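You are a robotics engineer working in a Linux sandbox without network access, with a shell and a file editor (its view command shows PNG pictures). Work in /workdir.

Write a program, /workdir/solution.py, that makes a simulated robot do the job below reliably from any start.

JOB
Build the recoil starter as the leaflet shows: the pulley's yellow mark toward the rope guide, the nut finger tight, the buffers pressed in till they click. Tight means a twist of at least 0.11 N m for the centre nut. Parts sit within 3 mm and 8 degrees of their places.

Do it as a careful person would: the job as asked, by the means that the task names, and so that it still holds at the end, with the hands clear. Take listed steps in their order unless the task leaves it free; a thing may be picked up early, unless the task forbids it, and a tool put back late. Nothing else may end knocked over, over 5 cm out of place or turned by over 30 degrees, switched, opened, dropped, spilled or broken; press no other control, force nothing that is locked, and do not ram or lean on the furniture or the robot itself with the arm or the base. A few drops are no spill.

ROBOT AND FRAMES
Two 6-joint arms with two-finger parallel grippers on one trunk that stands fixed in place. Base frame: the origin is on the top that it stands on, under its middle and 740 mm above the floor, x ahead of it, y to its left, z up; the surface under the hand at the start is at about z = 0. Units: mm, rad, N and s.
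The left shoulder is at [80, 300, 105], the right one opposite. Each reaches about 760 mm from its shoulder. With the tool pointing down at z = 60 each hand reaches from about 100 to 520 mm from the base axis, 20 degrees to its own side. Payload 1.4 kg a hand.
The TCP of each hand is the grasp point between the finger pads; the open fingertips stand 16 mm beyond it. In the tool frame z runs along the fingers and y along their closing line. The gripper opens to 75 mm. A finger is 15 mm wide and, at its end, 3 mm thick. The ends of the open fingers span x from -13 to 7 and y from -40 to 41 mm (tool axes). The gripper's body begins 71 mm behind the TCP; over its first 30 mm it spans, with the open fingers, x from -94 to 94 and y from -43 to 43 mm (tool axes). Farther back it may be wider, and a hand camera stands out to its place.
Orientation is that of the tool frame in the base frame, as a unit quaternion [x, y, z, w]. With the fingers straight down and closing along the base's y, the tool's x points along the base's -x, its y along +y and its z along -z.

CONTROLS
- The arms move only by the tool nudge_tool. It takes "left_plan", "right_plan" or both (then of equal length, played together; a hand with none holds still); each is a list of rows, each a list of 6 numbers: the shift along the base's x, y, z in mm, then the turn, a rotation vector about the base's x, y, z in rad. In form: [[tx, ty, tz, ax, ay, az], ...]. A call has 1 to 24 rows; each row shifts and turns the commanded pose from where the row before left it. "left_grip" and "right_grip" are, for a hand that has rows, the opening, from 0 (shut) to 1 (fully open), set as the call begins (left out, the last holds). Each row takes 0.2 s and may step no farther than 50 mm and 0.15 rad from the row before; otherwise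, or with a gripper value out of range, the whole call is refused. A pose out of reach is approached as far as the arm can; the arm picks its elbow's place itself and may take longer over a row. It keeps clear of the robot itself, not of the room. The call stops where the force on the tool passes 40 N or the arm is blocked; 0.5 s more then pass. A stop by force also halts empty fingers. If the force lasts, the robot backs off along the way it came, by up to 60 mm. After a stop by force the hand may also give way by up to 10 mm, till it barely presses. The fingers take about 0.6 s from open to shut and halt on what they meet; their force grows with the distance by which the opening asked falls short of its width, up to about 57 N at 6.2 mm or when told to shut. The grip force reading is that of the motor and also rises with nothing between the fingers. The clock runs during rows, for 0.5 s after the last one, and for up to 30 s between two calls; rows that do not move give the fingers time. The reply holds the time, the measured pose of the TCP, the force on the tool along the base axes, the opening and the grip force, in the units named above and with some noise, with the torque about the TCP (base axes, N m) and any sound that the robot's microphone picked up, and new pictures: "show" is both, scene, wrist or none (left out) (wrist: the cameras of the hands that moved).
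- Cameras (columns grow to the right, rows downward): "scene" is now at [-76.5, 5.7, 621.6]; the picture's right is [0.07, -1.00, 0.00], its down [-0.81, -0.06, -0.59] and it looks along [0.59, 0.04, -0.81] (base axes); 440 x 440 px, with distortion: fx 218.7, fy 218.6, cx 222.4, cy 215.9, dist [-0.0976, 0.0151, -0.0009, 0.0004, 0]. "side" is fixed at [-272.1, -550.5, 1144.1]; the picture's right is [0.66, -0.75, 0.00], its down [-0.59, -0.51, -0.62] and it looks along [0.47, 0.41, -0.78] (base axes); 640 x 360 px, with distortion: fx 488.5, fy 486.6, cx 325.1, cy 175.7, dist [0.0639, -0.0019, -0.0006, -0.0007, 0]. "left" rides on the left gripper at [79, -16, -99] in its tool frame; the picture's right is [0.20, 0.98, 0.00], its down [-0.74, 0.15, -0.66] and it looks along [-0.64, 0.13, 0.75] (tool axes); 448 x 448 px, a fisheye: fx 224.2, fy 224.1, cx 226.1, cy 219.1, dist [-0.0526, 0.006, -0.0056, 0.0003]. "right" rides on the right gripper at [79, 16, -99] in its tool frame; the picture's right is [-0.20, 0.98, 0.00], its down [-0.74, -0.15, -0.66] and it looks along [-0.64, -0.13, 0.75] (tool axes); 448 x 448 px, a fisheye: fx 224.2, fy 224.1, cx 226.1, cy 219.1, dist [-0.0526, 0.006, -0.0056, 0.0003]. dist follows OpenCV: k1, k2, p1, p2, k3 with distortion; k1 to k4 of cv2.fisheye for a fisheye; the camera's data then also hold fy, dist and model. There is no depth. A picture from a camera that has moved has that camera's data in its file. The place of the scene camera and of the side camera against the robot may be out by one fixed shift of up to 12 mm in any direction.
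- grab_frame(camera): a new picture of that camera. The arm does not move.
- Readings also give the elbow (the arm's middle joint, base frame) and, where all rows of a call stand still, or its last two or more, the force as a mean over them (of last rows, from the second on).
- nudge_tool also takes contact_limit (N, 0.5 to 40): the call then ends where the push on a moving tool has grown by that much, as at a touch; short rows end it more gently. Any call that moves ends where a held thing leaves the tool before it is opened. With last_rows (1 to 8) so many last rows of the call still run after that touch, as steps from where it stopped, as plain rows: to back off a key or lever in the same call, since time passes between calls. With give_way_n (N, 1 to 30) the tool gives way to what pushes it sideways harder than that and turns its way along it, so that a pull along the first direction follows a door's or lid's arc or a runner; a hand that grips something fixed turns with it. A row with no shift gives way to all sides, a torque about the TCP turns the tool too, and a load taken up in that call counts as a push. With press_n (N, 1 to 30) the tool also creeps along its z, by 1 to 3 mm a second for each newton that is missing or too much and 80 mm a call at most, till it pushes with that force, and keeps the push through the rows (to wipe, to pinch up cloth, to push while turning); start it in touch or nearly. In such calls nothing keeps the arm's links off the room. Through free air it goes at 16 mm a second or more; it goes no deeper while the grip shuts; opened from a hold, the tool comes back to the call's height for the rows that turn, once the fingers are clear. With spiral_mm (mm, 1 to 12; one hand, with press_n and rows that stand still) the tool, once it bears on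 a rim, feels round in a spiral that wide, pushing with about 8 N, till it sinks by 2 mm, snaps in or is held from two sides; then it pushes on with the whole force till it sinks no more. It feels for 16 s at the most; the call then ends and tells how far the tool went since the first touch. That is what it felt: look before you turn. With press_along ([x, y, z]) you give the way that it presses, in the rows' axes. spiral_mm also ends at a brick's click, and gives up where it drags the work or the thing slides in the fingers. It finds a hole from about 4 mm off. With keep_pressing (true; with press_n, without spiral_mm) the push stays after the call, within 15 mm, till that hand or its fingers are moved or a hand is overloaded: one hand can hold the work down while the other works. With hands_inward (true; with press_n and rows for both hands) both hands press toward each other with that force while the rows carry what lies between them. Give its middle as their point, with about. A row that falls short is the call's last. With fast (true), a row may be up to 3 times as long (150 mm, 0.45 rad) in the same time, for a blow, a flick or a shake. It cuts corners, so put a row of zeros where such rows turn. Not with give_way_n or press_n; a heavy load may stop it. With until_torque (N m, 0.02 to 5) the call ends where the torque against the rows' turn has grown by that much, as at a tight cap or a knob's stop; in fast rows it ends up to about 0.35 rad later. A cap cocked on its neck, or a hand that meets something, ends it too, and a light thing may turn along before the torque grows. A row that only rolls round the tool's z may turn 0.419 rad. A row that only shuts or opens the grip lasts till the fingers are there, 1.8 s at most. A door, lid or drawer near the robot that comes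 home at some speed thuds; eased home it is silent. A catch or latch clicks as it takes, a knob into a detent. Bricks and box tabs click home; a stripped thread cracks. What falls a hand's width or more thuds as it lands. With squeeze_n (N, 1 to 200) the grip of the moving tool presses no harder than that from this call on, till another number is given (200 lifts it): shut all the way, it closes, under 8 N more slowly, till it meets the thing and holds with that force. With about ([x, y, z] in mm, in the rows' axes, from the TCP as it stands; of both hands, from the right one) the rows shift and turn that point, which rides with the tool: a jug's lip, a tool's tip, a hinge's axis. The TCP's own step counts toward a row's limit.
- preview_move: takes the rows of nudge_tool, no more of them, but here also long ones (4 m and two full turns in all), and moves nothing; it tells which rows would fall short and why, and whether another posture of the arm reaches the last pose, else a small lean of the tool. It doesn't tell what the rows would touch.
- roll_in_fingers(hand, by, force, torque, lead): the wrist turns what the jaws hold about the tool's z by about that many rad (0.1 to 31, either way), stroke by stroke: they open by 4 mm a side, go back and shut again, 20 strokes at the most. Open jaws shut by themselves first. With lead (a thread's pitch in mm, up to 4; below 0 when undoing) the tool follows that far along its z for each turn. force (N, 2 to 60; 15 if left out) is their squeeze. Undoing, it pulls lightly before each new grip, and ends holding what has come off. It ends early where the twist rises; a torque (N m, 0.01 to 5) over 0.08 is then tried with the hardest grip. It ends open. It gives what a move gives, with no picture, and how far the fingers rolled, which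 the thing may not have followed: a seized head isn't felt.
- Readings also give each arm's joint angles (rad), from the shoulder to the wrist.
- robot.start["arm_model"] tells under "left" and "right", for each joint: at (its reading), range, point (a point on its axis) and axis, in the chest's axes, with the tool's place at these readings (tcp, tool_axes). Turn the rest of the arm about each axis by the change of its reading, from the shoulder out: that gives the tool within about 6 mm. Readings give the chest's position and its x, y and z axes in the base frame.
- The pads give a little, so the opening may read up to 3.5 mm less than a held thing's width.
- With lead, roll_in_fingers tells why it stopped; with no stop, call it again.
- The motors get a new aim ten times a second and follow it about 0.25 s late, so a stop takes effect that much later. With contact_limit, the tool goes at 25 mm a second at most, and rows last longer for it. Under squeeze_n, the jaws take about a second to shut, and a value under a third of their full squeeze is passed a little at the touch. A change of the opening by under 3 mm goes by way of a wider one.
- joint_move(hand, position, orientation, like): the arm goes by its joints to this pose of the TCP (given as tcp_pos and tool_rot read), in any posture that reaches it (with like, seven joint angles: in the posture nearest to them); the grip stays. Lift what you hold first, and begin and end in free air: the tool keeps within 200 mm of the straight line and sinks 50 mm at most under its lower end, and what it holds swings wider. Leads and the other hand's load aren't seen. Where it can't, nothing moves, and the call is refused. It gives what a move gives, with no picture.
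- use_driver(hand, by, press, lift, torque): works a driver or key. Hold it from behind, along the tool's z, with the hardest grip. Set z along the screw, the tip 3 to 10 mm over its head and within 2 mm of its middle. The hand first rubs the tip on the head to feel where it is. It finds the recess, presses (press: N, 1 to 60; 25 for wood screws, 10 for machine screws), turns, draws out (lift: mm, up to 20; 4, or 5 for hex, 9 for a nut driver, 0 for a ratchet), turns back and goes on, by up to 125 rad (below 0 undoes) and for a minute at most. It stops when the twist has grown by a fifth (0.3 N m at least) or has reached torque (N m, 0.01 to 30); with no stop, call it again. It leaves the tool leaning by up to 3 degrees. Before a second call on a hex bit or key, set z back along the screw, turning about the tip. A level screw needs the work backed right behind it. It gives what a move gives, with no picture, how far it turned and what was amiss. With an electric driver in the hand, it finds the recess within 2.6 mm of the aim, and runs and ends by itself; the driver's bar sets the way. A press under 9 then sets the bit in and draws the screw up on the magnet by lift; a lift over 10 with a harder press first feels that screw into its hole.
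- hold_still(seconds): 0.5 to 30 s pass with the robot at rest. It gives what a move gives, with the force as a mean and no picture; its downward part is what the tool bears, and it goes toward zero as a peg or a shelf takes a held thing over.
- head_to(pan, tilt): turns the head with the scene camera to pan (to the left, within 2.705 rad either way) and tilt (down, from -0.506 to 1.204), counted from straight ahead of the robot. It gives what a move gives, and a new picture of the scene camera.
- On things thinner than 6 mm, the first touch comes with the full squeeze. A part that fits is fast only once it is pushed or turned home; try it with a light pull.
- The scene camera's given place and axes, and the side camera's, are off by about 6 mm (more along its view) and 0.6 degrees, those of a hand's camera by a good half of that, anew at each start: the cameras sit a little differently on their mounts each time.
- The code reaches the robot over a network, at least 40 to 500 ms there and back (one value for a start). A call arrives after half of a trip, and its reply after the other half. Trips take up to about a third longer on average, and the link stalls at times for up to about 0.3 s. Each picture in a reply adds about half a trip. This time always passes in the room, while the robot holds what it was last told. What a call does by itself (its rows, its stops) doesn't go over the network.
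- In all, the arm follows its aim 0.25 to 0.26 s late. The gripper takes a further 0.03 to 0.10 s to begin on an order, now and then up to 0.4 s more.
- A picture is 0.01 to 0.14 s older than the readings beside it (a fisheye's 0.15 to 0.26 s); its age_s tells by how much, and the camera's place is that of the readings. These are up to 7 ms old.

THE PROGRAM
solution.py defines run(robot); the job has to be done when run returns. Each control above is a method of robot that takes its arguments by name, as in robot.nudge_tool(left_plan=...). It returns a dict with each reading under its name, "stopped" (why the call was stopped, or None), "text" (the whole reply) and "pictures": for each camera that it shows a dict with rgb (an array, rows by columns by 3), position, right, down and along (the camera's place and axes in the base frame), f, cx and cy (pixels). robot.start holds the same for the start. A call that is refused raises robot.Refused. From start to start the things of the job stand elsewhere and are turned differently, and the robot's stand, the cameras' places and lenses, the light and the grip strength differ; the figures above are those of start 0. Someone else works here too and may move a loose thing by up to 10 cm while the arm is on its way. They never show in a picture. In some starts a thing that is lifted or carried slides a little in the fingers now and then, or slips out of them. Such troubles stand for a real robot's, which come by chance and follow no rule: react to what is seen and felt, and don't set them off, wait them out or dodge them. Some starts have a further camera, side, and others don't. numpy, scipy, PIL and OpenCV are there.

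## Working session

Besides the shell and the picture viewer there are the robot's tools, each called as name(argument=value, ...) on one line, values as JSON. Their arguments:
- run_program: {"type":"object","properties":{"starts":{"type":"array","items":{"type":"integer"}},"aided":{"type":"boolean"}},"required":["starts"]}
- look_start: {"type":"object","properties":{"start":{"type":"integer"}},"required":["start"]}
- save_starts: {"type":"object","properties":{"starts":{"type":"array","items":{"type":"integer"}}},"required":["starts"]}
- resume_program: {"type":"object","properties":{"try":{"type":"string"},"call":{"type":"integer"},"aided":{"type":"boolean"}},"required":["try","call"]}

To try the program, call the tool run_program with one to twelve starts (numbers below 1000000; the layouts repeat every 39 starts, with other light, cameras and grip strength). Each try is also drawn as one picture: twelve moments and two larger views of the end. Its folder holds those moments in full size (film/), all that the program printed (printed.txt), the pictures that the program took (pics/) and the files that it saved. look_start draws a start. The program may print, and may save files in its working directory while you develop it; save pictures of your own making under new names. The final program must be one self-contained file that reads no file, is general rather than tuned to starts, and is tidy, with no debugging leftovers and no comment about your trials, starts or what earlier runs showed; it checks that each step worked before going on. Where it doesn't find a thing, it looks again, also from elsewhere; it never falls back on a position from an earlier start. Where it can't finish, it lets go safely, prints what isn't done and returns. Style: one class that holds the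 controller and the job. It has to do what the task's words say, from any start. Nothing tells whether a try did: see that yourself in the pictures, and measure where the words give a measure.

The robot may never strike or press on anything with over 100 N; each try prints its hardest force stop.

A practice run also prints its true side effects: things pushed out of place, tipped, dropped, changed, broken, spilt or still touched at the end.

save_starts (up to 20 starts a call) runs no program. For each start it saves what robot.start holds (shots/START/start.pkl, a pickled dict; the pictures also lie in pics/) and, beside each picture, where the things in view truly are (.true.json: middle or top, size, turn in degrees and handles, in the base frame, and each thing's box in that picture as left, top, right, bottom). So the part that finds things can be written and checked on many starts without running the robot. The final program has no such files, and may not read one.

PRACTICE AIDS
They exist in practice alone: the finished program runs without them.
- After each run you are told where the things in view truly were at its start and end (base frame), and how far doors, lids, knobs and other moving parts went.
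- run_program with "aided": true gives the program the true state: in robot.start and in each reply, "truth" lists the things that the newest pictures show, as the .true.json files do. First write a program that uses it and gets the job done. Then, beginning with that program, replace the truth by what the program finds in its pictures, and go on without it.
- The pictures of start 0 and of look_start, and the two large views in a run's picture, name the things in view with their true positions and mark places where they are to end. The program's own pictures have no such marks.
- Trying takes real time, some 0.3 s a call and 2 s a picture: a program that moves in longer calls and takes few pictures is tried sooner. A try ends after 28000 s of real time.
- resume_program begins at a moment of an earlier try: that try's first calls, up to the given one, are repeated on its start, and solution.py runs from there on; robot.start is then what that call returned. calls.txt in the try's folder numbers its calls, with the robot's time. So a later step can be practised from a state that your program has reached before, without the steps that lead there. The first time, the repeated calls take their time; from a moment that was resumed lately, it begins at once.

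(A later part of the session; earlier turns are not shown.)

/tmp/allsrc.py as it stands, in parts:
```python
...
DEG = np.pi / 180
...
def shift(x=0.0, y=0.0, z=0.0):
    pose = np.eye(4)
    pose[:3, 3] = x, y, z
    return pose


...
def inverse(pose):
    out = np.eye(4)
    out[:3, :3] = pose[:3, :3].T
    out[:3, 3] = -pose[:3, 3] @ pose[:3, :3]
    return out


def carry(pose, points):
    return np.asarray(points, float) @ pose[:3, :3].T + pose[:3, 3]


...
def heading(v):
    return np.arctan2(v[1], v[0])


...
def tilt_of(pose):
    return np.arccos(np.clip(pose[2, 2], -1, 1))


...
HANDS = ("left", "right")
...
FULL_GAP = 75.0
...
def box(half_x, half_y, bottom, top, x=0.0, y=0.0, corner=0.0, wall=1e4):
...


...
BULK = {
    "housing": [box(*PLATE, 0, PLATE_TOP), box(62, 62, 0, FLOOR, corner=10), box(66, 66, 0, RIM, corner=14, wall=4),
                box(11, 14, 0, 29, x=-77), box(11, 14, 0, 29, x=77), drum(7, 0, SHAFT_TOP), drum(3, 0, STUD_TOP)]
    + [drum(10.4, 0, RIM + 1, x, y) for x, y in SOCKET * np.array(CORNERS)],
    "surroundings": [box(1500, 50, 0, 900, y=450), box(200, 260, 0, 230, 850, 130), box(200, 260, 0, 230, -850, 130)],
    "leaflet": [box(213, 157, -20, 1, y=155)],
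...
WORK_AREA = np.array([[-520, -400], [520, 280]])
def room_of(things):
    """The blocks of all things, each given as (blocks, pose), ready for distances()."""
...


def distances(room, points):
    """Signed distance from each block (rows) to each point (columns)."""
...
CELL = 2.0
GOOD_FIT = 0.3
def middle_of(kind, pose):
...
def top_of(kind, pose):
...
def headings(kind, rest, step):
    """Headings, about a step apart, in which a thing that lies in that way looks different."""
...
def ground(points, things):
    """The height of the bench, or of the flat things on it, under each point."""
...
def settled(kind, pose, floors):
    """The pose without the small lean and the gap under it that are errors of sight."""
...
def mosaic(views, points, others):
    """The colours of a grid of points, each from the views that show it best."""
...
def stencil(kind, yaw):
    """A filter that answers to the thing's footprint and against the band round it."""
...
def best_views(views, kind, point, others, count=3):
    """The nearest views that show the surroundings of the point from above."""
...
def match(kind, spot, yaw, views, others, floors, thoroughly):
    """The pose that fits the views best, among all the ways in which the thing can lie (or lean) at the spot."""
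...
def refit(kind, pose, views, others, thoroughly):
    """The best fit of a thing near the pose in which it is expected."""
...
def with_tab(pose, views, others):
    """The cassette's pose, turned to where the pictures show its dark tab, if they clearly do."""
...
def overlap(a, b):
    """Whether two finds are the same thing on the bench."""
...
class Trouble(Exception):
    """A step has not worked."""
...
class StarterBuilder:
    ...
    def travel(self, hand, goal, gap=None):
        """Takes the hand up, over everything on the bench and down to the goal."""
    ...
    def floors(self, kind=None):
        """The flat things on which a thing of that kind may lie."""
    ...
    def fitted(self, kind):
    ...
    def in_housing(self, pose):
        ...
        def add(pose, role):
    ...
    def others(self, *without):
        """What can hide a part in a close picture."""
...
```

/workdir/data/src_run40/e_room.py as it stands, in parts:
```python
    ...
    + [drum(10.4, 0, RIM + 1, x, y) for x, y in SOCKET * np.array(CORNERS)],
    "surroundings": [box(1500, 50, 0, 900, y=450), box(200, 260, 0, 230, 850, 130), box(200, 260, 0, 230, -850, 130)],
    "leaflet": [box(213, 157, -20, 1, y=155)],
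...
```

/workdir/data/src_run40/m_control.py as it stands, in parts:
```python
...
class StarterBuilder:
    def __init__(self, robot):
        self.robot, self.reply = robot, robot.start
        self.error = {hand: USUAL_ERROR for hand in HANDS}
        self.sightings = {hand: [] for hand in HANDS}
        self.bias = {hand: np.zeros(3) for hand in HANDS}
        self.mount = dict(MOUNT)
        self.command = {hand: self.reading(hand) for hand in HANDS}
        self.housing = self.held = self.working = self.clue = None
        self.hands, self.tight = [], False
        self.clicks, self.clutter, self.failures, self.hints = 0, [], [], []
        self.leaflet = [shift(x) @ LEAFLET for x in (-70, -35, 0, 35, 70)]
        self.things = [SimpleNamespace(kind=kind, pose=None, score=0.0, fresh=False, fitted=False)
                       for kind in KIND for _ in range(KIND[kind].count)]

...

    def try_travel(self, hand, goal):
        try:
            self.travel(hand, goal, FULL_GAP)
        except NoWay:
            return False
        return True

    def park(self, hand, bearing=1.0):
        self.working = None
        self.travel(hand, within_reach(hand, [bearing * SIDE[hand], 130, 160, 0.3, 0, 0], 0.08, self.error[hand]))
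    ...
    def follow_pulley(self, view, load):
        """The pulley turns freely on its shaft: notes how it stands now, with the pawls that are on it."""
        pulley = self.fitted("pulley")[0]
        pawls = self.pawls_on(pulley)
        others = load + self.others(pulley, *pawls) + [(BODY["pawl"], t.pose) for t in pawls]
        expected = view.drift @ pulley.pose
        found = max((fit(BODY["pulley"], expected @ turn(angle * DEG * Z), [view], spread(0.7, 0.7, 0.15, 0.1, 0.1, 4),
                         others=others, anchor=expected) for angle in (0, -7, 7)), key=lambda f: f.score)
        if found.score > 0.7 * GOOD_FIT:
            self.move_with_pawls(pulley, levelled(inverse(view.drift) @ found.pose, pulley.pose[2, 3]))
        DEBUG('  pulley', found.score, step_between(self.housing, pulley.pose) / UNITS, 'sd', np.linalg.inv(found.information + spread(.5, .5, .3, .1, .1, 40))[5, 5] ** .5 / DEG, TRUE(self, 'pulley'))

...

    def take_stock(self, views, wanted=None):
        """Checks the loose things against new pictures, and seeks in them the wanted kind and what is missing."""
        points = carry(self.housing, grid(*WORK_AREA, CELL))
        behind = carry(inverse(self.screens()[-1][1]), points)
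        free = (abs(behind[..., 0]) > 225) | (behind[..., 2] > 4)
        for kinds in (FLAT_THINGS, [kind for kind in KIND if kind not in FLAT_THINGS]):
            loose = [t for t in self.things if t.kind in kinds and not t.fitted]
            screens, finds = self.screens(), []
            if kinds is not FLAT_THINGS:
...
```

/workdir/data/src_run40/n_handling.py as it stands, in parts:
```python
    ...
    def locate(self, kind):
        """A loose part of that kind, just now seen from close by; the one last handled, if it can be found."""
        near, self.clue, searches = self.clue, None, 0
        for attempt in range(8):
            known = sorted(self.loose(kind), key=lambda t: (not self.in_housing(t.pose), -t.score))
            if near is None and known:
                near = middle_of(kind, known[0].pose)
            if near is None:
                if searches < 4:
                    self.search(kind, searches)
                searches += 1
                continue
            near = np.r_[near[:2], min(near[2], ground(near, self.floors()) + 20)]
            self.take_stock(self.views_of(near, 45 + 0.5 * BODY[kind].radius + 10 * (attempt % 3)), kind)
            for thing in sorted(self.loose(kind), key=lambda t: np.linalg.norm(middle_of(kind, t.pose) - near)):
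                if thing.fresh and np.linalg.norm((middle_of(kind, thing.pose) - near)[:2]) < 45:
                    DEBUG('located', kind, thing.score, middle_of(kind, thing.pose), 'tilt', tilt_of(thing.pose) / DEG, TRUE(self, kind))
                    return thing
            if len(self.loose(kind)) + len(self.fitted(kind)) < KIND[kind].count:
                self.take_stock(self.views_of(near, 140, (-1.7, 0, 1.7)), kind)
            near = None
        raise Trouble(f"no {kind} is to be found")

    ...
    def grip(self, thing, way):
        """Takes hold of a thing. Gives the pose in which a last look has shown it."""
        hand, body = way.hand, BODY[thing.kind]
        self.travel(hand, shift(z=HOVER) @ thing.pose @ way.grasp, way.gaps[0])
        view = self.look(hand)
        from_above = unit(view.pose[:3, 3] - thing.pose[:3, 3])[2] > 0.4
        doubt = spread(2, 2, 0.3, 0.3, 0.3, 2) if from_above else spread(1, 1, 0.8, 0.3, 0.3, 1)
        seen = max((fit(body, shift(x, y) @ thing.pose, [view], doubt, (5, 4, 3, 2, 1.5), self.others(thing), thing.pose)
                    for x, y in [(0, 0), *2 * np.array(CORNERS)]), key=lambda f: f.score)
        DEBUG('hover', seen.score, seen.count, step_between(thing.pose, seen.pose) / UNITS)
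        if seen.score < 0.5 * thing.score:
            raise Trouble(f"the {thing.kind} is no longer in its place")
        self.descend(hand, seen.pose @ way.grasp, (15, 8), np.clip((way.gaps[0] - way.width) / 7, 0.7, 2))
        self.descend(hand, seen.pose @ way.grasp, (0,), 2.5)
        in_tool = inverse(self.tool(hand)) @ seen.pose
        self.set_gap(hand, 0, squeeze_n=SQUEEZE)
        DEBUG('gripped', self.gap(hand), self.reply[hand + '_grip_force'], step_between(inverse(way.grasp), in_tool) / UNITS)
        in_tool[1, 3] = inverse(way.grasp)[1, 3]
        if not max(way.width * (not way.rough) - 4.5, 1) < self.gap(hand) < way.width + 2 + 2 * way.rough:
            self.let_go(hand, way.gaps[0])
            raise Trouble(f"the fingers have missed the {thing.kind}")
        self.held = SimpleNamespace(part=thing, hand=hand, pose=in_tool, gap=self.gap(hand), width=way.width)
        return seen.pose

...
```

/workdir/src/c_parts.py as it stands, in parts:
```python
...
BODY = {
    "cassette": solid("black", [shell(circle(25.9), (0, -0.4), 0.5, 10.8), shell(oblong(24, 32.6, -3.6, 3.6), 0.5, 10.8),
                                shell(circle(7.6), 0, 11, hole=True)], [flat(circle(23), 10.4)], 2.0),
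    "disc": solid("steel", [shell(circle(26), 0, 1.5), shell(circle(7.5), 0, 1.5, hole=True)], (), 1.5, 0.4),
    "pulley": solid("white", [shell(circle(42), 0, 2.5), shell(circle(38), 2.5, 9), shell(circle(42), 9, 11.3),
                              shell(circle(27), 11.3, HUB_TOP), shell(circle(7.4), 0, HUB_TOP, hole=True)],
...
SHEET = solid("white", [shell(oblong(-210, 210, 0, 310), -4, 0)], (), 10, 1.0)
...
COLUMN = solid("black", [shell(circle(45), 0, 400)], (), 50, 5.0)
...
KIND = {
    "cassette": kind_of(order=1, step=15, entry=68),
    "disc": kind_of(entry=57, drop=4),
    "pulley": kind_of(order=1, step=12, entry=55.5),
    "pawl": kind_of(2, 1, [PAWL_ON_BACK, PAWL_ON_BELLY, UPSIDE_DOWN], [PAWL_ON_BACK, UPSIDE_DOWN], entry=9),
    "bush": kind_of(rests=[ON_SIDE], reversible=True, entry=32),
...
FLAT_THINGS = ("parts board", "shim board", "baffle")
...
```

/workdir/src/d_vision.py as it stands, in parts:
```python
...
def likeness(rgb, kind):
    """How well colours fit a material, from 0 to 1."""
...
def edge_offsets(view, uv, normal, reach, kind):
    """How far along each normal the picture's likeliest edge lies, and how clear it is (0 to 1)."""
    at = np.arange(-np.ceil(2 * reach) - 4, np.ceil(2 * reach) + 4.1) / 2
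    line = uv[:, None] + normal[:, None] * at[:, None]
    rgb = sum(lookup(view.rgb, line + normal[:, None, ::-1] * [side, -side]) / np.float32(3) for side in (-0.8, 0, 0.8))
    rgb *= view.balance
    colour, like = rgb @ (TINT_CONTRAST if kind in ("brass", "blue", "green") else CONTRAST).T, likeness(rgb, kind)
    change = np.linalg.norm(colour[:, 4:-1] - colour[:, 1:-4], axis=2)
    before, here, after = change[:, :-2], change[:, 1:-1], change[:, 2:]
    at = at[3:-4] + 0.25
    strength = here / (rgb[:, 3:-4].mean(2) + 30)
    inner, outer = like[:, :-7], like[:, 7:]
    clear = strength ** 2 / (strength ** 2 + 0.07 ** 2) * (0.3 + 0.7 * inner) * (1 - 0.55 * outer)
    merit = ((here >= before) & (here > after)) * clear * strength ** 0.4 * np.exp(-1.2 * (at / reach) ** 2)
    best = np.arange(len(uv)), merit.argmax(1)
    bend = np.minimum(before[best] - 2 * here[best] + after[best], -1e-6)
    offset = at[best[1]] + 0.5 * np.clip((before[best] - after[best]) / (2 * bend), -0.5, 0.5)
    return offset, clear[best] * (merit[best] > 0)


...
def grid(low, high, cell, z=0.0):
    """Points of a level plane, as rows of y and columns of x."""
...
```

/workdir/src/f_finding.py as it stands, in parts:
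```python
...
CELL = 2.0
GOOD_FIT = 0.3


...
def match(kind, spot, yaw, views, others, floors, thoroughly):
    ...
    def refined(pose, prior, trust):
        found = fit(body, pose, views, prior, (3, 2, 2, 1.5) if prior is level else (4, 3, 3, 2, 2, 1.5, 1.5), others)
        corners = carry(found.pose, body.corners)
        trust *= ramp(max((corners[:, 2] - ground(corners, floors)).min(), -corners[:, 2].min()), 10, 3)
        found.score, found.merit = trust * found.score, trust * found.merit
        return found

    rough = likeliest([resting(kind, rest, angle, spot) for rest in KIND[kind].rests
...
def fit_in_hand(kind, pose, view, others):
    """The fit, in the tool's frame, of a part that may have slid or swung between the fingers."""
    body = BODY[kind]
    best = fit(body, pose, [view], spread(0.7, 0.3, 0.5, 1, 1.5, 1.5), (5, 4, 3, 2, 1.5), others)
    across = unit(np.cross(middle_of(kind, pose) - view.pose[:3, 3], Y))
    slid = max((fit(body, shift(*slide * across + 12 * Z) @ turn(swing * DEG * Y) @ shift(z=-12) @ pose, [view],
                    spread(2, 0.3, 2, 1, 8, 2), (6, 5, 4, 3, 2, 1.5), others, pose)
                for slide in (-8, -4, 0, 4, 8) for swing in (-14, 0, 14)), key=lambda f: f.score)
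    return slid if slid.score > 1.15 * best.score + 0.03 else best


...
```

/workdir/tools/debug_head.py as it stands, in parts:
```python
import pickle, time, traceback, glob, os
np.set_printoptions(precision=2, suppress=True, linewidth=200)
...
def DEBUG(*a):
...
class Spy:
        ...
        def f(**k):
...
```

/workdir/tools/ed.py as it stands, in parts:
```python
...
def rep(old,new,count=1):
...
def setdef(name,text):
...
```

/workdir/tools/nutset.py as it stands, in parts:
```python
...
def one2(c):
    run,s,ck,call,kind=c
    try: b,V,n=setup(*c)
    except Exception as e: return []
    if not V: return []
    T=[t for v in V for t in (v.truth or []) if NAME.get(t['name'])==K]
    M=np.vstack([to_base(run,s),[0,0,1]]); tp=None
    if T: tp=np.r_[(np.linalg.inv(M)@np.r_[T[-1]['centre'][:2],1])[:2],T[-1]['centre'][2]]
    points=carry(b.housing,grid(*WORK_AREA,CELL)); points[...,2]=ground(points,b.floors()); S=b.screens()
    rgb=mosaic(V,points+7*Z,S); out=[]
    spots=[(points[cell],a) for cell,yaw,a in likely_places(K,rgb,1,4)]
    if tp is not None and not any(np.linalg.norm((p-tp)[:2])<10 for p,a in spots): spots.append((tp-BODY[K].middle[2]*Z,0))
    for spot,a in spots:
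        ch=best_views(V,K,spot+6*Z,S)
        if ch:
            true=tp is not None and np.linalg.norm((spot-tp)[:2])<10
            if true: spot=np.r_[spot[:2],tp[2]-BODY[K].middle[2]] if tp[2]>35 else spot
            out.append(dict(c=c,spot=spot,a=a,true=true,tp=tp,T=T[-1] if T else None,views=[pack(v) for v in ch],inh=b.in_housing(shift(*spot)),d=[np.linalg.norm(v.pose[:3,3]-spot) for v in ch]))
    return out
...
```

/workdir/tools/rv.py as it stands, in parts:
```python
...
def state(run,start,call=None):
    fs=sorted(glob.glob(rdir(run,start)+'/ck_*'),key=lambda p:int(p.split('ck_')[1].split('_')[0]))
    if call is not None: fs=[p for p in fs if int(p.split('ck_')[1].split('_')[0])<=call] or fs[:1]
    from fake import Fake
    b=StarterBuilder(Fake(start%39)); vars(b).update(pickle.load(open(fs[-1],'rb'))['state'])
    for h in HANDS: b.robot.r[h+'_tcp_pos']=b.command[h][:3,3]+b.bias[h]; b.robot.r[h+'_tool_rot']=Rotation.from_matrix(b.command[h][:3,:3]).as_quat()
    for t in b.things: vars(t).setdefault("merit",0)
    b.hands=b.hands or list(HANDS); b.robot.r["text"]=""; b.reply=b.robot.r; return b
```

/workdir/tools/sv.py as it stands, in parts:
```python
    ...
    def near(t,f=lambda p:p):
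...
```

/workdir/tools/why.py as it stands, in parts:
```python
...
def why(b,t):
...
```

View /workdir/v/a.png

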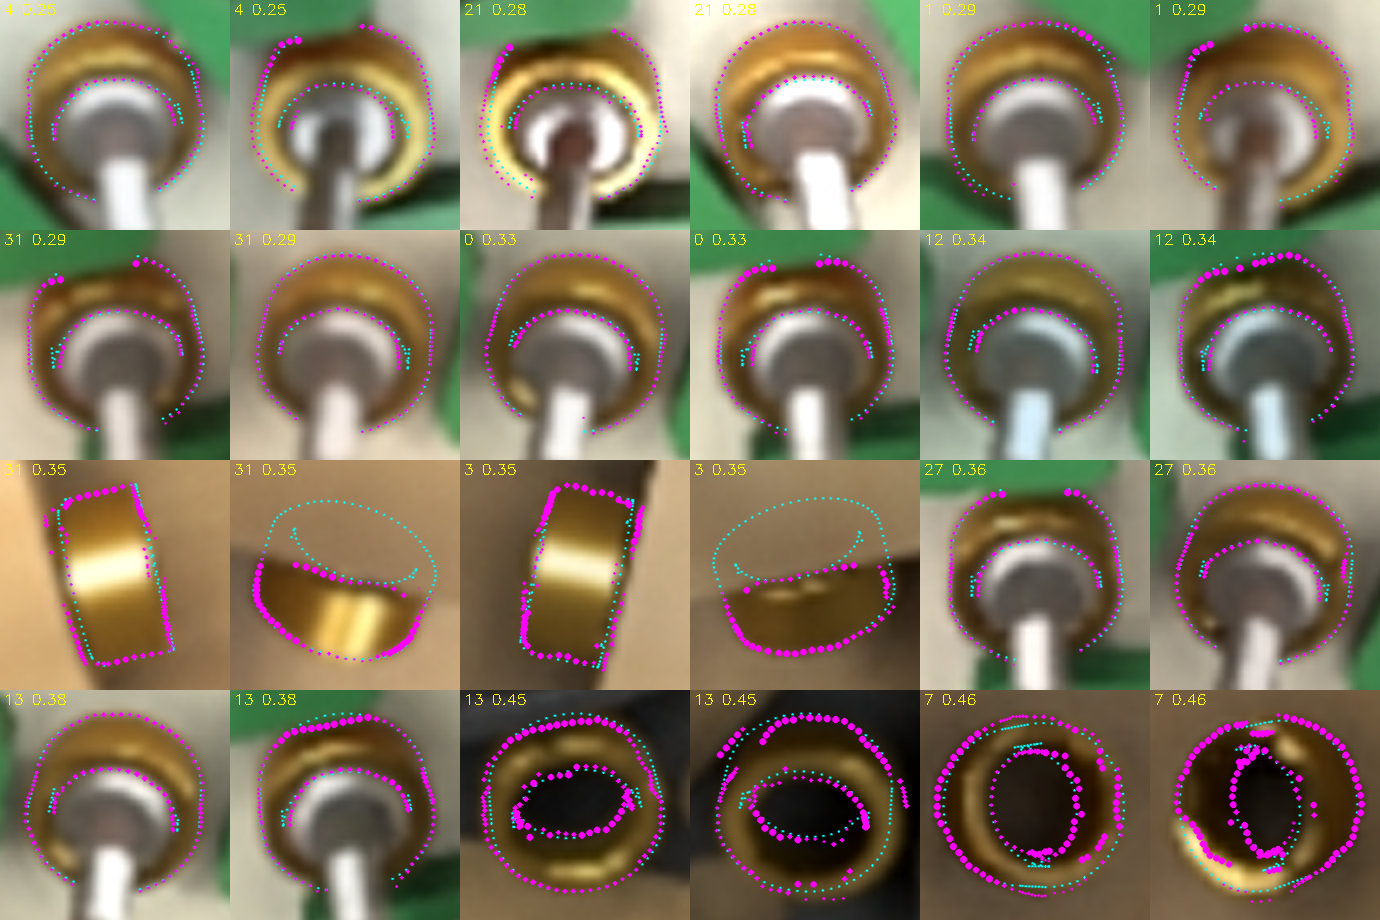

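```bash
cd /workdir && cat > /tmp/e1.py <<'E'
from ed import *
rep('''    inner, outer = like[:, :-7], like[:, 7:]
''','''    inner, outer = (ndimage.maximum_filter1d(like, 4, origin=1) if kind == "brass" else like)[:, :-7], like[:, 7:]
''')
rep('''        found.score, found.merit = trust * found.score, trust * found.merit
        return found
''','''        toppled = kind == "guide" and tilt_of(found.pose) > 30 * DEG
        found.score, found.merit = trust * found.score, trust * found.merit * (1 - 0.2 * toppled)
        return found
''')
rep('''box(200, 260, 0, 230, -850, 130)],''','''box(200, 260, 0, 230, -850, 130),
                     box(46, 36, 0, 62, 465, -96), box(95, 140, 0, 28, 553, 15)],''')
setdef('screens','''
    def screens(self, boards=True):
        """The large things that can hide a part, as (body, pose)."""
        found = [(COLUMN, shift(*foot[:2])) for foot in (np.zeros(3), *map(arm_base, HANDS))]
        found += [(BODY[t.kind], t.pose) for t in self.loose("parts board") + self.loose("shim board") if boards]
        return found + self.others() + [(SHEET, self.housing @ self.leaflet[len(self.leaflet) // 2])]

    def credible(self, kind, point, wanted):
        """Whether a loose thing of that kind may be at the point. One that isn't wanted now can't have gone far."""
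        def apart(things):
            return min((np.linalg.norm((middle_of(kind, t.pose) - point)[:2]) for t in things), default=np.inf)

        if apart(self.fitted(kind)) < 12 or distances(room_of([(BULK["surroundings"], self.housing)]), point[None]).min() < 0:
            return False
        if self.in_housing(shift(*point)):
            return kind == wanted and kind in self.handled
        return kind == wanted or len(self.loose(kind) + self.fitted(kind)) < KIND[kind].count or apart(self.loose(kind)) < 130

    def recheck(self, thing, views, screens, wanted):
        """What new pictures make of a known thing. If they miss it, it is in doubt; only a wanted one is given up."""
        find = SimpleNamespace(kind=thing.kind, pose=thing.pose, score=thing.score, merit=0.0, fresh=False)
        chosen = best_views(views, thing.kind, top_of(thing.kind, thing.pose), screens)
        if chosen:
            again = refit(thing.kind, thing.pose, chosen, screens, thing.kind == wanted)
            if again.score > POOR_FIT:
                find.pose, find.score, find.merit, find.fresh = again.pose, again.score, again.merit, True
            else:
                find.score = POOR_FIT * (thing.kind != wanted)
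        return [find] * bool(find.score)

    def seek(self, kind, places, views, screens, wanted):
        """The things of a kind that the pictures show at likely places. Uncertain ones are kept as hints."""
        finds = []
        for spot, yaw, answer in [place for place in places if self.credible(kind, place[0] + Z, wanted)][:KIND[kind].count + 4]:
            chosen = best_views(views, kind, spot + 6 * Z, screens)
            found = chosen and match(kind, spot, yaw, chosen, screens, self.floors(kind), kind == wanted)
            DEBUG('   cand', kind, spot, found and found.score)
            if not found or found.score < GOOD_FIT:
                self.hints.append(SimpleNamespace(kind=kind, spot=spot, score=answer + (found.score if found else 0.1)))
            elif self.credible(kind, middle_of(kind, found.pose), wanted):
                finds.append(SimpleNamespace(kind=kind, pose=found.pose, score=found.score, merit=found.merit, fresh=True))
        return finds
''')
setdef('take_stock','''
    def take_stock(self, views, wanted=None, near=None):
        """Checks the loose things against new pictures, and seeks in them the wanted kind and what is missing."""
        points = carry(self.housing, grid(*WORK_AREA, CELL))
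        behind = carry(inverse(self.screens()[-1][1]), points)
        free = (abs(behind[..., 0]) > 225) | (behind[..., 2] > 4)
        for kinds in (FLAT_THINGS, [kind for kind in KIND if kind not in FLAT_THINGS]):
            loose = [t for t in self.things if t.kind in kinds and not t.fitted]
            screens = self.screens(kinds is not FLAT_THINGS)
            if kinds is not FLAT_THINGS:
                points[..., 2] = ground(points, self.floors())
            finds = [find for t in loose if t.pose is not None for find in self.recheck(t, views, screens, wanted)]
            sought = [kind for kind in kinds if kind == wanted
                      or sum(f.kind == kind and f.score > GOOD_FIT for f in finds) < sum(t.kind == kind for t in loose)]
            rgb = mosaic(views, points + 7 * Z, screens) if sought else None
            for kind in sought:
                places = [(points[cell], yaw + heading(self.housing[:, 0]), answer)
                          for cell, yaw, answer in likely_places(kind, rgb, free)]
                if kind == wanted and near is not None and BODY[kind].radius < 20 and not self.in_housing(shift(*near)):
                    places = [(np.r_[near[:2], ground(near, self.floors())], 0.0, 0.0)] + [
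                        place for place in places if np.linalg.norm((place[0] - near)[:2]) > 2.5]
                finds += self.seek(kind, places, views, screens, wanted)
            self.assign(loose, finds)
        for thing in (t for t in self.loose("cassette") if t.fresh):
            thing.pose = with_tab(thing.pose, best_views(views, "cassette", top_of("cassette", thing.pose), screens), screens)

    def assign(self, things, finds):
        """Gives each thing the best find of its kind that is left. Those left over are kept as hints."""
        finds = [a for a in finds if not any(a.kind == b.kind and a.merit < b.merit and overlap(a, b) for b in finds)]
        for thing in things:
            thing.pose = None
        for find in sorted(finds, key=lambda f: -f.score):
            thing = next((t for t in things if t.kind == find.kind and t.pose is None), None)
            if thing and not any(t.pose is not None and overlap(find, t) for t in things):
                vars(thing).update(vars(find))
            else:
                self.hints.append(SimpleNamespace(kind=find.kind, spot=middle_of(find.kind, find.pose), score=1 + find.score))
''')
rep('''10 * (attempt % 3)), kind)''','''10 * (attempt % 3)), kind, near)''')
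rep('''GOOD_FIT = 0.3
''','''GOOD_FIT, POOR_FIT = 0.3, 0.22
''')
rep('''        if found.score > 0.7 * GOOD_FIT:''','''        if found.score > POOR_FIT:''')
rep('''self.hands, self.tight = [], False''','''self.hands, self.handled, self.tight = [], set(), False''')
rep('''        if seen.score < 0.5 * thing.score:
            raise Trouble(f"the {thing.kind} is no longer in its place")
''','''        if seen.score < min(0.45 * thing.score, GOOD_FIT):
            if thing.score < 1.2 * GOOD_FIT:
                thing.pose = None
            raise Trouble(f"the {thing.kind} is no longer in its place")
        self.handled.add(thing.kind)
''')
setdef('likely_places','''
def likely_places(kind, rgb, free):
    """Cells of a mosaic where the colours suggest the thing, each with a heading and how strongly they do."""
    colour = BODY[kind].colour
    likes = [likeness(rgb, "grey" if colour == "black" or kind == "disc" else colour)]
    if kind == "shim board":
        likes = [np.maximum(likes[0], likeness(rgb, "steel"))]
    if kind == "nut":
        likes.append(likeness(rgb, "white"))
    yaws = headings(kind, np.eye(4), 15 * DEG) if kind in FLAT_THINGS else [0.0]
    answers = np.max([[cv2.filter2D(like, -1, stencil(kind, yaw)) for yaw in yaws] for like in likes], axis=0)
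    best = answers.max(0) * free
    peaks = np.argwhere((best == ndimage.maximum_filter(best, int(0.4 * BODY[kind].radius) + 2)) & (best > 0.12))
    peaks = sorted(map(tuple, peaks), key=lambda cell: -best[cell])[:40]
    return [(cell, yaws[answers[(..., *cell)].argmax()], best[cell]) for cell in peaks]
''')
rep('''    return slid if slid.score > 1.15 * best.score + 0.03 else best''','''    return slid if slid.score > max(1.15 * best.score + 0.03, 0.36) else best''')
setdef('try_travel','''
    def try_travel(self, hand, goal):
        try:
            self.travel(hand, goal, FULL_GAP)
        except Trouble:
            DEBUG('   no travel', hand, goal[:3, 3], sys.exc_info()[1])
            return False
        return True
''')
E
./py /tmp/e1.py; sed -i 's/^import pickle, time/import sys, pickle, time/' tools/debug_head.py; sed -i 's/b.hands=b.hands or list(HANDS);/b.hands=b.hands or list(HANDS); b.handled=b.handled or set(KIND);/' tools/rv.py;  TH=1 K=guide ./py tools/nutev.py; TH=1 K=bush ./py tools/nutev.py; W=200 ./lg 40 10 | tail -8; grep -n "blocked" -B3 -A12 runs/040_start10/raw.txt | cut -c1-260 | head -40
```

```text
near true 7 [0.4  0.4  0.41 0.47 0.5  0.55 0.59] false 25 [0.09 0.12 0.13 0.18 0.22 0.26 0.4 ] badpose 0 []
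far true 121 [0.25 0.4  0.47 0.52 0.59 0.67 0.69] false 28 [0.1  0.12 0.14 0.21 0.29 0.38 0.64] badpose 29 
near true 30 [0.32 0.35 0.46 0.54 0.57 0.59 0.64] false 19 [0.13 0.21 0.21 0.24 0.26 0.31 0.34] badpose 1 [(1, 991, [1, -1, -4, -19])]
far true 92 [0.09 0.2  0.39 0.47 0.52 0.56 0.69] false 31 [0.11 0.14 0.21 0.26 0.4  0.44 0.59] badpose 45 
[c41] mount left 0.77 [-3.3 0.79 -1.47 0.04 -0.01 0.02]
[c41] calibrated left [0.49 0.48 0.5 0.44 0.49 0.51 0.47] [0.75 1.23 0.54 0.76 0.61 0.37 1.14] [ 0. -0.03 0.13 2. 0.37 -2.38 0. 0. 0.02 -0.04 0. 0. -1.37]
[c72] mount right 0.74 [-4.21 -1.29 4.91 0.1 0.03 -0.06]
[c72] calibrated right [0.36 0.42 0.49 0.4 0.38 0.4 0.44] [6.01 1.79 1.09 1.81 1.24 1.97 1.72] [-0.15 0.19 0.5 9.81 -2.65 -1.87 0.04 -0. -0.08 0.02 31.91 -5.1 -5.23]
[c79] END [('cassette',False),('disc',False),('pulley',False),('pawl',False),('pawl',False),('bush',False),('retainer',False),('nut',False),('guide',False),('baffle',False),('buffer',False),('buffer',
959-chest axes: [[1.0, 0.0, 0.0], [0.0, 1.0, 0.0], [0.0, 0.0, 1.0]]
960-head pan, tilt: [0.237, 1.058]
961-stops so far: 1
962:stopped in row 11 (right hand): the arm was blocked; the commanded pose is now the measured one
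963-# 76 nudge_tool {'right_plan': ([0.0, 0.0, 0.0, 0.0, 0.0, 0.0], 3), 'right_grip': 1.0}
964-time_s: 124.6
965-left_tcp_pos: [144.3, 419.1, 161.8]
966-left_tool_rot: [-0.489, 0.857, 0.074, 0.143]
967-left_wrist_force: [0.6, -0.8, 0.3]
968-left_mean force: [0.17, -0.06, -0.01]
969-left_torque: [0.04, 0.0, 0.01]
970-left_finger_gap: 75.2
971-left_grip_force: 0.0
972-left_joint angles: [-0.965, -0.595, 0.0, 2.084, 1.33, 1.58, 0.072]
973-left_elbow: [-10.1, 197.5, 322.9]
974-right_tcp_pos: [-1.3, -87.6, 189.3]
--
985-chest axes: [[1.0, 0.0, 0.0], [0.0, 1.0, 0.0], [0.0, 0.0, 1.0]]
986-head pan, tilt: [0.237, 1.058]
987-stops so far: 2
988:stopped in row 3 (right hand): the arm was blocked; the commanded pose is now the measured one
989-# 77 nudge_tool {'right_plan': ([0.17, -0.31, 24.88, -0.0, -0.0, -0.0], 4)}
990-time_s: 126.5
991-left_tcp_pos: [144.3, 419.1, 161.8]
992-left_tool_rot: [-0.489, 0.857, 0.074, 0.143]
993-left_wrist_force: [-0.4, 0.4, -0.1]
994-left_torque: [0.01, -0.02, -0.01]
995-left_finger_gap: 75.2
996-left_grip_force: 0.2
997-left_joint angles: [-0.965, -0.595, 0.0, 2.084, 1.33, 1.58, 0.072]
998-left_elbow: [-10.1, 197.5, 322.9]
999-right_tcp_pos: [-1.2, -88.9, 213.9]
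1000-right_tool_rot: [0.138, 0.972, 0.193, -0.008]
--
1009-chest axes: [[1.0, 0.0, 0.0], [0.0, 1.0, 0.0], [0.0, 0.0, 1.0]]
1010-head pan, tilt: [0.237, 1.058]
1011-stops so far: 3
1012:stopped in row 4 (right hand): the arm was blocked; the commanded pose is now the measured one
1013-# 78 preview_move {'right_plan': ([114.48, -362.6, -36.6, -0.57, -0.11, -0.93], 22)}
1014-every row is in reach
```

```bash
cd /workdir && ./rw 40 10 right 73 79 | cut -c1-330; grep -n "^# 7[3-9]" -A1 runs/040_start10/raw.txt | cut -c1-200 | grep -v time_s;  grep "right_joint" runs/040_start10/raw.txt | tail -5; cat runs/040_start10/printed.txt; ls runs/040_start10 runs/040_start10/film
```

```text
73 preview_move {'plan': ([-263.57,-257.75,42.95,0.32,1.05,-3.02],23)} every row is in reach
74 {'plan': ([-210.38,-235.74,33.56,0.23,0.63,-1.91],24),'grip': 1.0} tcp_pos: [51.5,-67.1,179.6] wrist_force: [-0.6,1.4,1.2] torque: [-0.02,-0.03,-0.02] finger_gap: 75.0 grip_force: 0.0 right joints allow a turn about the tool's z of: [1.396,-2.967]
75 {'plan': ([-53.19,-22.01,9.39,0.08,0.42,-1.11],11),'grip': 1.0} tcp_pos: [-1.6,-87.5,189.3] wrist_force: [-0.2,0.6,0.7] torque: [-0.01,0.02,0.03] finger_gap: 75.0 grip_force: 0.0 right joints allow a turn about the tool's z of: [0.0,-1.571] stops so far: 1 stopped in row 11 (right hand): the arm was blocked; the commanded pos
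76 {'plan': ([0.0,0.0,0.0,0.0,0.0,0.0],3),'grip': 1.0} tcp_pos: [-1.3,-87.6,189.3] wrist_force: [0.1,-0.9,0.4] mean force: [0.21,0.25,-0.23] torque: [0.02,0.01,-0.03] finger_gap: 75.0 grip_force: 0.1 right joints allow a turn about the tool's z of: [0.0,-1.571] stops so far: 2 stopped in row 3 (right hand): the arm was blocked; 
77 {'plan': ([0.17,-0.31,24.88,-0.0,-0.0,-0.0],4)} tcp_pos: [-1.2,-88.9,213.9] wrist_force: [0.2,0.0,-0.5] torque: [-0.03,-0.02,0.02] finger_gap: 75.0 grip_force: 0.1 right joints allow a turn about the tool's z of: [0.0,-4.538] stops so far: 3 stopped in row 4 (right hand): the arm was blocked; the commanded pose is now the mea
78 preview_move {'plan': ([114.48,-362.6,-36.6,-0.57,-0.11,-0.93],22)} every row is in reach
79 {'plan': ([114.48,-362.6,-36.6,-0.57,-0.11,-0.93],23)} tcp_pos: [108.9,-452.8,176.6] wrist_force: [-1.7,-0.3,0.2] torque: [-0.03,-0.02,0.01] finger_gap: 75.0 grip_force: 0.0 right joints allow a turn about the tool's z of: [2.618,-2.094] stops so far: 3
915:# 73 preview_move {'right_plan': ([-263.57, -257.75, 42.95, 0.32, 1.05, -3.02], 23)}
916-every row is in reach
917:# 74 nudge_tool {'right_plan': ([-210.38, -235.74, 33.56, 0.23, 0.63, -1.91], 24), 'right_grip': 1.0}
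--
939:# 75 nudge_tool {'right_plan': ([-53.19, -22.01, 9.39, 0.08, 0.42, -1.11], 11), 'right_grip': 1.0}
--
963:# 76 nudge_tool {'right_plan': ([0.0, 0.0, 0.0, 0.0, 0.0, 0.0], 3), 'right_grip': 1.0}
--
989:# 77 nudge_tool {'right_plan': ([0.17, -0.31, 24.88, -0.0, -0.0, -0.0], 4)}
--
1013:# 78 preview_move {'right_plan': ([114.48, -362.6, -36.6, -0.57, -0.11, -0.93], 22)}
1014-every row is in reach
1015:# 79 nudge_tool {'right_plan': ([114.48, -362.6, -36.6, -0.57, -0.11, -0.93], 23)}
right_joint angles: [1.508, -0.307, 0.0, 1.871, 1.232, 1.583, 0.599]
right_joint angles: [1.754, -0.579, 0.0, 2.054, 1.293, 1.677, 2.016]
right_joint angles: [1.754, -0.579, 0.0, 2.054, 1.293, 1.677, 2.016]
right_joint angles: [1.754, -0.548, 0.0, 1.937, 1.381, 1.677, 2.016]
right_joint angles: [-1.225, -0.668, 0.0, 2.08, 1.255, 1.552, -0.201]
Not finished: the hand was stopped in row 11 (right hand): the arm was blocked; the commanded pose is now the measured one. Still to be fitted: cassette, disc, pulley, pawl, bush, retainer, nut, guide, baffle, buffer.
runs/040_start10:
calls.txt
film
film.png
log.txt
pics
printed.txt
raw.txt
solution.py
views.pkl

runs/040_start10/film:
00_0s.png
01_13s.png
02_26s.png
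03_40s.png
04_51s.png
05_61s.png
06_67s.png
07_81s.png
08_94s.png
09_106s.png
10_120s.png
11_132s.png
```

```bash
cd /workdir && cat tools/fake.py tools/pre.py tools/why.py; grep -h -A1 preview_move runs/040_start*/raw.txt | grep -v "^#\|^--" | sed 's/[0-9.]\+/N/g' | cut -c1-200 | sort | uniq -c | sort -rn | head -12
```

```text
from dev import *
class Fake:
    class Refused(Exception): pass
    def __init__(s,i): s.start=pickle.load(open(f'/workdir/shots/{i}/start.pkl','rb')); s.r=dict(s.start); s.n=0
    def nudge_tool(s,**k):
        for h in HANDS:
            T=shift(*s.r[h+'_tcp_pos']); T[:3,:3]=Rotation.from_quat(s.r[h+'_tool_rot']).as_matrix()
            for r in k.get(h+'_plan',[]): T=stepped(T,np.array(r)); s.n+=1; assert leeway(backward(h,T))>0
            s.r[h+'_tcp_pos']=T[:3,3].tolist(); s.r[h+'_tool_rot']=Rotation.from_matrix(T[:3,:3]).as_quat().tolist()
        s.r['stopped']=None; return s.r
    def preview_move(s,**k): return {'text':''}
from rv import *
import re, collections
D=[d for s in (4,5) for d in pickle.load(open(f'runs/039_start{s}/pre.pkl','rb'))]
S=[]
for tag,h,poses,text,other,gap in D:
    m=re.search(r'\(row (\d+): ([^;]*); short by ([\d.]+) mm and ([\d.]+)',text)
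    if not m: S.append((tag,'free',poses[-1],other)); continue
    k=int(m[1])-1
    if k<5: continue
    st=step_between(poses[k],poses[k-1]); f=min(float(m[3])/np.linalg.norm(st[:3]),1.5)
    S.append((tag,m[2],stepped(poses[k],f*st),other))
if __name__=='__main__':
    print(collections.Counter(s[:2] for s in S))
    print(collections.Counter(re.sub(r'[\d., ]+',' ',d[3]) for d in D).most_common(8))
    for tag,why,p,o in S:
        if tag=='own' and why!='free' and np.random.rand()<0.35:
            c=distances(room_of([(BULK['arm base'][1:],shift(60,-300))]),carry(p,hand_balls(25)[:,:3]))[0]-hand_balls(25)[:,3]
            print(tag,why[-14:],(posture_of('right',p)/[DEG,1,1,DEG,DEG,DEG]).round().astype(int),'%.0f'%c.min(),hand_balls(25)[c.argmin()].round(),'tip r %.0f'%np.linalg.norm(carry(p,TIP*Z)[:2]-[60,-300]))
from rv import *
def names(b,t):
    n=[]
    th=[('bench',BULK['bench']),('pole',BULK['pole']),('Lbase',BULK['arm base']),('Rbase',BULK['arm base'])]+[('clutter',c[0]) for c in b.clutter]+[('housing',BULK['housing']),('surr',BULK['surroundings'])]+[('leaf',BULK['leaflet'])]*len(b.leaflet)+[(x.kind,BULK[x.kind]) for x in b.things if x.pose is not None and x is not t]
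    return ['%s%d'%(k,j) for k,bl in th for j in range(len(bl))]
def why(b,t):
    N=names(b,t); room=b.room(None,[t]); print(t.kind,middle_of(t.kind,t.pose).round(),'y',t.pose[:3,1],'z',t.pose[:3,2],'low %.1f'%carry(t.pose,BODY[t.kind].corners)[:,2].min())
    for h in HANDS:
        out=[]
        for j,g in enumerate(GRASPS[t.kind]):
            T=t.pose@symmetries(t.kind)@g.pose; T=T[T[:,2,2]<-0.6]
            if not len(T): continue
            s=strain(h,T,25,b.error[h],0.02); T=T[np.isfinite(s)]
            if not len(T): continue
            c=max((min((clearances(room,hand_balls(round(g.width+5)),shift(z=u)@x) for u in(1.5,8,18)),key=min) for x in T),key=min)
            out.append('%d:%.1f/%.1f@%s'%(j,s.min(),c.min(),N[c.argmin()]))
        print('  ',h,*sorted(out,key=lambda o:-float(o.split("/")[1].split("@")[0]))[:6])
   1811 every row is in reach
    165 right hand would fall short: row N, N (row N: the arm would meet the robot's body; short by N mm and N rad; no clear posture reaches the last pose from here)
    104 right hand would fall short: row N, N, N (row N: the arm would meet the robot's body; short by N mm and N rad; no clear posture reaches the last pose from here)
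    103 right hand would fall short: row N (row N: the arm would meet the robot's body; short by N mm and N rad; no clear posture reaches the last pose from here; it does with the tool turned by [-N, N, N] ra
     79 right hand would fall short: row N (row N: the arm would meet the robot's body; short by N mm and N rad; no clear posture reaches the last pose from here)
     60 right hand would fall short: row N, N, N, N (row N: the arm would meet the robot's body; short by N mm and N rad; no clear posture reaches the last pose from here)
     42 left hand would fall short: row N, N, N, N (row N: the arm would meet the robot's body; short by N mm and N rad; no clear posture reaches the last pose from here)
     28 left hand would fall short: row N (row N: the arm would meet the robot's body; short by N mm and N rad; no clear posture reaches the last pose from here; it does with the tool turned by [-N, N, N] rad
     25 left hand would fall short: row N, N (row N: the arm would meet the robot's body; short by N mm and N rad; no clear posture reaches the last pose from here; it does with the tool turned by [-N, N, -N]
     24 left hand would fall short: row N, N, N (row N: the arm would meet the robot's body; short by N mm and N rad; no clear posture reaches the last pose from here)
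     22 left hand would fall short: row N (row N: the arm would meet the robot's body; short by N mm and N rad; no clear posture reaches the last pose from here; it does with the tool turned by [N, N, N] rad 
     21 right hand would fall short: row N (row N: the arm would meet the robot's body; short by N mm and N rad; no clear posture reaches the last pose from here; it does with the tool turned by [-N, N, -N] r
```

```bash
cd /workdir && ./py tools/pre.py | tail -n +3 | sort -k3 | cut -c1-110 | head -40; cat > /tmp/w.py <<'E'
from why import *
b=state(40,3,10**6); t=b.loose('bush')[0]; print(b.hands); t.pose=settled('bush',t.pose,b.floors('bush')); why(b,t)
E
./py /tmp/w.py; W=170 ./lg 40 3 | grep -v '] pulley\|lower\|CK\|] housing\|cand' | tail -8
```

```text
own e robot's body [  1 141  16 -19 -27 -94] 29 [  7. -37. -54.   3.] tip r 95
own e robot's body [  2 167  16 -37   6 110] 23 [-9. 16. 10.  0.] tip r 71
own e robot's body [  2 184  92 -14 -42   8] 87 [  7.  37. -54.   3.] tip r 167
own e robot's body [  30  170   16  -31   22 -103] 30 [-91. -37. -55.   4.] tip r 149
own e robot's body [  4 156  17 -28  -8 -81] 15 [ -6. -15.  14.   0.] tip r 64
own e robot's body [  46   95   15    1  -41 -100] 22 [ -8. -32. -82.  19.] tip r 137
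own e robot's body [  5 174  43 -34  -4  51] 19 [-6. 15. 14.  0.] tip r 69
own e robot's body [  8 119  45  -8 -14 -98] 39 [-20. -29. -34.   2.] tip r 98
own e robot's body [  8 157  95 -19  -3  42] 30 [ 6. 14. 16.  0.] tip r 77
own e robot's body [  8 201  45  -4  14   4] 61 [  79.  -14. -103.   24.] tip r 151
own e robot's body [ -4 130  15 -29 -32  80] 7 [-91.  37. -55.   4.] tip r 145
own e robot's body [ -43  143   42  -20  -37 -114] 51 [  7. -37. -54.   3.] tip r 128
own e robot's body [ -6 103  16  -2  34 -41] 15 [ -8. -32. -82.  19.] tip r 142
own e robot's body [ -8 209  39 -48 -31 -54] 44 [ 7. 15. 14.  0.] tip r 89
own e robot's body [ 10 161  11 -46  44 -34] 43 [ -8. -32. -82.  19.] tip r 155
own e robot's body [ 13 132  16 -24 -27  28] 8 [ -8.  32. -82.  19.] tip r 106
own e robot's body [ 23 140  18 -21  -1  90] 27 [-46.  33. -44.   3.] tip r 89
own e robot's body [ 24 139  41 -25 -40 -91] 32 [  7. -37. -54.   3.] tip r 110
own e robot's body [ 25 198  13 -48  21  92] 18 [ 7. 15. 14.  0.] tip r 67
own e robot's body [ 26  98  15   3 -41  38] 21 [ -8.  32. -82.  19.] tip r 157
own e robot's body [ 27 194  14 -27  39  54] 19 [  79.   14. -103.   24.] tip r 130
own e robot's body [ 27 230  40 -50  -6  -1] 23 [ 6. 14. 16.  0.] tip r 66
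own e robot's body [ 28 208  43 -32  20 -32] 67 [  7. -33. -44.   3.] tip r 124
own e robot's body [ 31  98  16   4  35 106] 31 [ -8.  32. -82.  19.] tip r 142
own e robot's body [ 35 126  95  -8  24 -16] 50 [  7. -18.  -1.   1.] tip r 105
own e robot's body [ 35 223  13 -50   0 -44] 23 [  6. -14.  16.   0.] tip r 69
own e robot's body [ 42 102  14  13  43 105] 48 [-44.  32. -82.  19.] tip r 175
own e robot's body [ 43 134  18  15   1 -23] 8 [  79.  -14. -103.   24.] tip r 142
own e robot's body [ 45 155  14 -22 -40 -83] 35 [  79.  -14. -103.   24.] tip r 122
own e robot's body [ 47 216  42 -39 -10 -43] 30 [  7. -15.  14.   0.] tip r 76
own e robot's body [ 50 208  44   2 -27   0] 53 [  79.   14. -103.   24.] tip r 189
own e robot's body [ 52 145  88 -50 -38  47] 17 [-91.  37. -55.   4.] tip r 142
own e robot's body [ 54 225  15 -41  -5 -24] 31 [  7. -15.  14.   0.] tip r 74
own e robot's body [ 55 228  16 -24 -26   5] 60 [  79.   14. -103.   24.] tip r 147
own e robot's body [ 56 208  17 -29   6 -69] 74 [ -6. -15.  14.   0.] tip r 124
own e robot's body [ 57 171  18  -9 -17 -26] 29 [  79.  -14. -103.   24.] tip r 109
own e robot's body [ 64 211  42 -39  10 112] 58 [-6. 15. 14.  0.] tip r 105
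own e robot's body [ 65 148  92 -32  24 -58] 41 [-72. -35. -49.   4.] tip r 117
own e robot's body [ 67 194  45 -19 -11 -14] 57 [ 7. 13. 14.  0.] tip r 99
own e robot's body [ 68 167  17  -1  29  47] 23 [  79.   14. -103.   24.] tip r 147
['left']
bush [272.   0.   9.] y [-0.  0.  1.] z [ 0.09 -1.    0.  ] low -0.8
   left 13:0.1/1.8@parts board0 15:0.1/-3.8@parts board0 8:0.1/-3.9@parts board0 17:0.1/-3.9@parts board0 18:0.1/-3.9@parts board0 14:0.1/-4.0@parts board0
   right 10:0.0/-1.8@parts board0 17:0.0/-3.9@parts board0 14:0.0/-4.0@parts board0 15:0.0/-4.0@parts board0 16:0.1/-4.1@parts board0 18:0.0/-4.2@parts board0
[c838] plan bush inf []
[c838] TROUBLE there is no way to take the bush
[c849] located bush 0.37 [271.22 0.37 9.53] tilt 93.26 [([254,1,9],-177,90)]
[c849] misfit bush [ -87.77 -334.6 -48.52 93.24 2.77 3.62]
[c849] plan bush inf []
[c849] plan bush inf []
[c849] TROUBLE there is no way to take the bush
[c853] END [('bush',False),('retainer',False),('nut',False),('guide',False),('baffle',False),('buffer',False),('buffer',False),('buffer',False),('buffer',False),('shim bo
```

```bash
cd /workdir && W=150 ./lg 40 1 | grep -n -B8 -A3 "no pawl" | grep -v 'housing\|CK\|pulley' | head -30
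```

```text
134-[c537] vetoed right [ 123.08 -210.53 16.52]
135-[c537] plan pawl 16.90 [('r',0,'b',80,[-5,-25,-102],34),('r',177,'b',80,[18,-17,-42],34),('r',177,'b',0,[0,0,70],20),('r',43,'l',0,[0,0,17],20),('r',4
136-[c547] vetoed right [ 115.62 -204.19 16.52]
137-[c547] plan pawl 17.00 [('l',0,'b',60,[11,-23,-64],34),('l',175,'b',60,[4,-25,-79],34),('r',175,'b',0,[0,0,17],20),('r',43,'l',0,[0,0,17],20),('r',43,
138-[c557] hover 0.49 92 [ 0.28 1.61 -0.08 0.03 -0. -0.08]
139-[c562] gripped 0.00 24.40 [ 0.4 0.02 0.38 0.01 -0.05 -0.09]
140-[c564] TROUBLE the fingers have missed the pawl
142:[c566] TROUBLE no pawl is to be found
144:[c568] TROUBLE no pawl is to be found
147-[c582] located pawl 0.59 [ 139.27 -121.38 5.21] tilt 92.83 [([106,-202,4],-71,90),([136,-118,4],92,90)]
```

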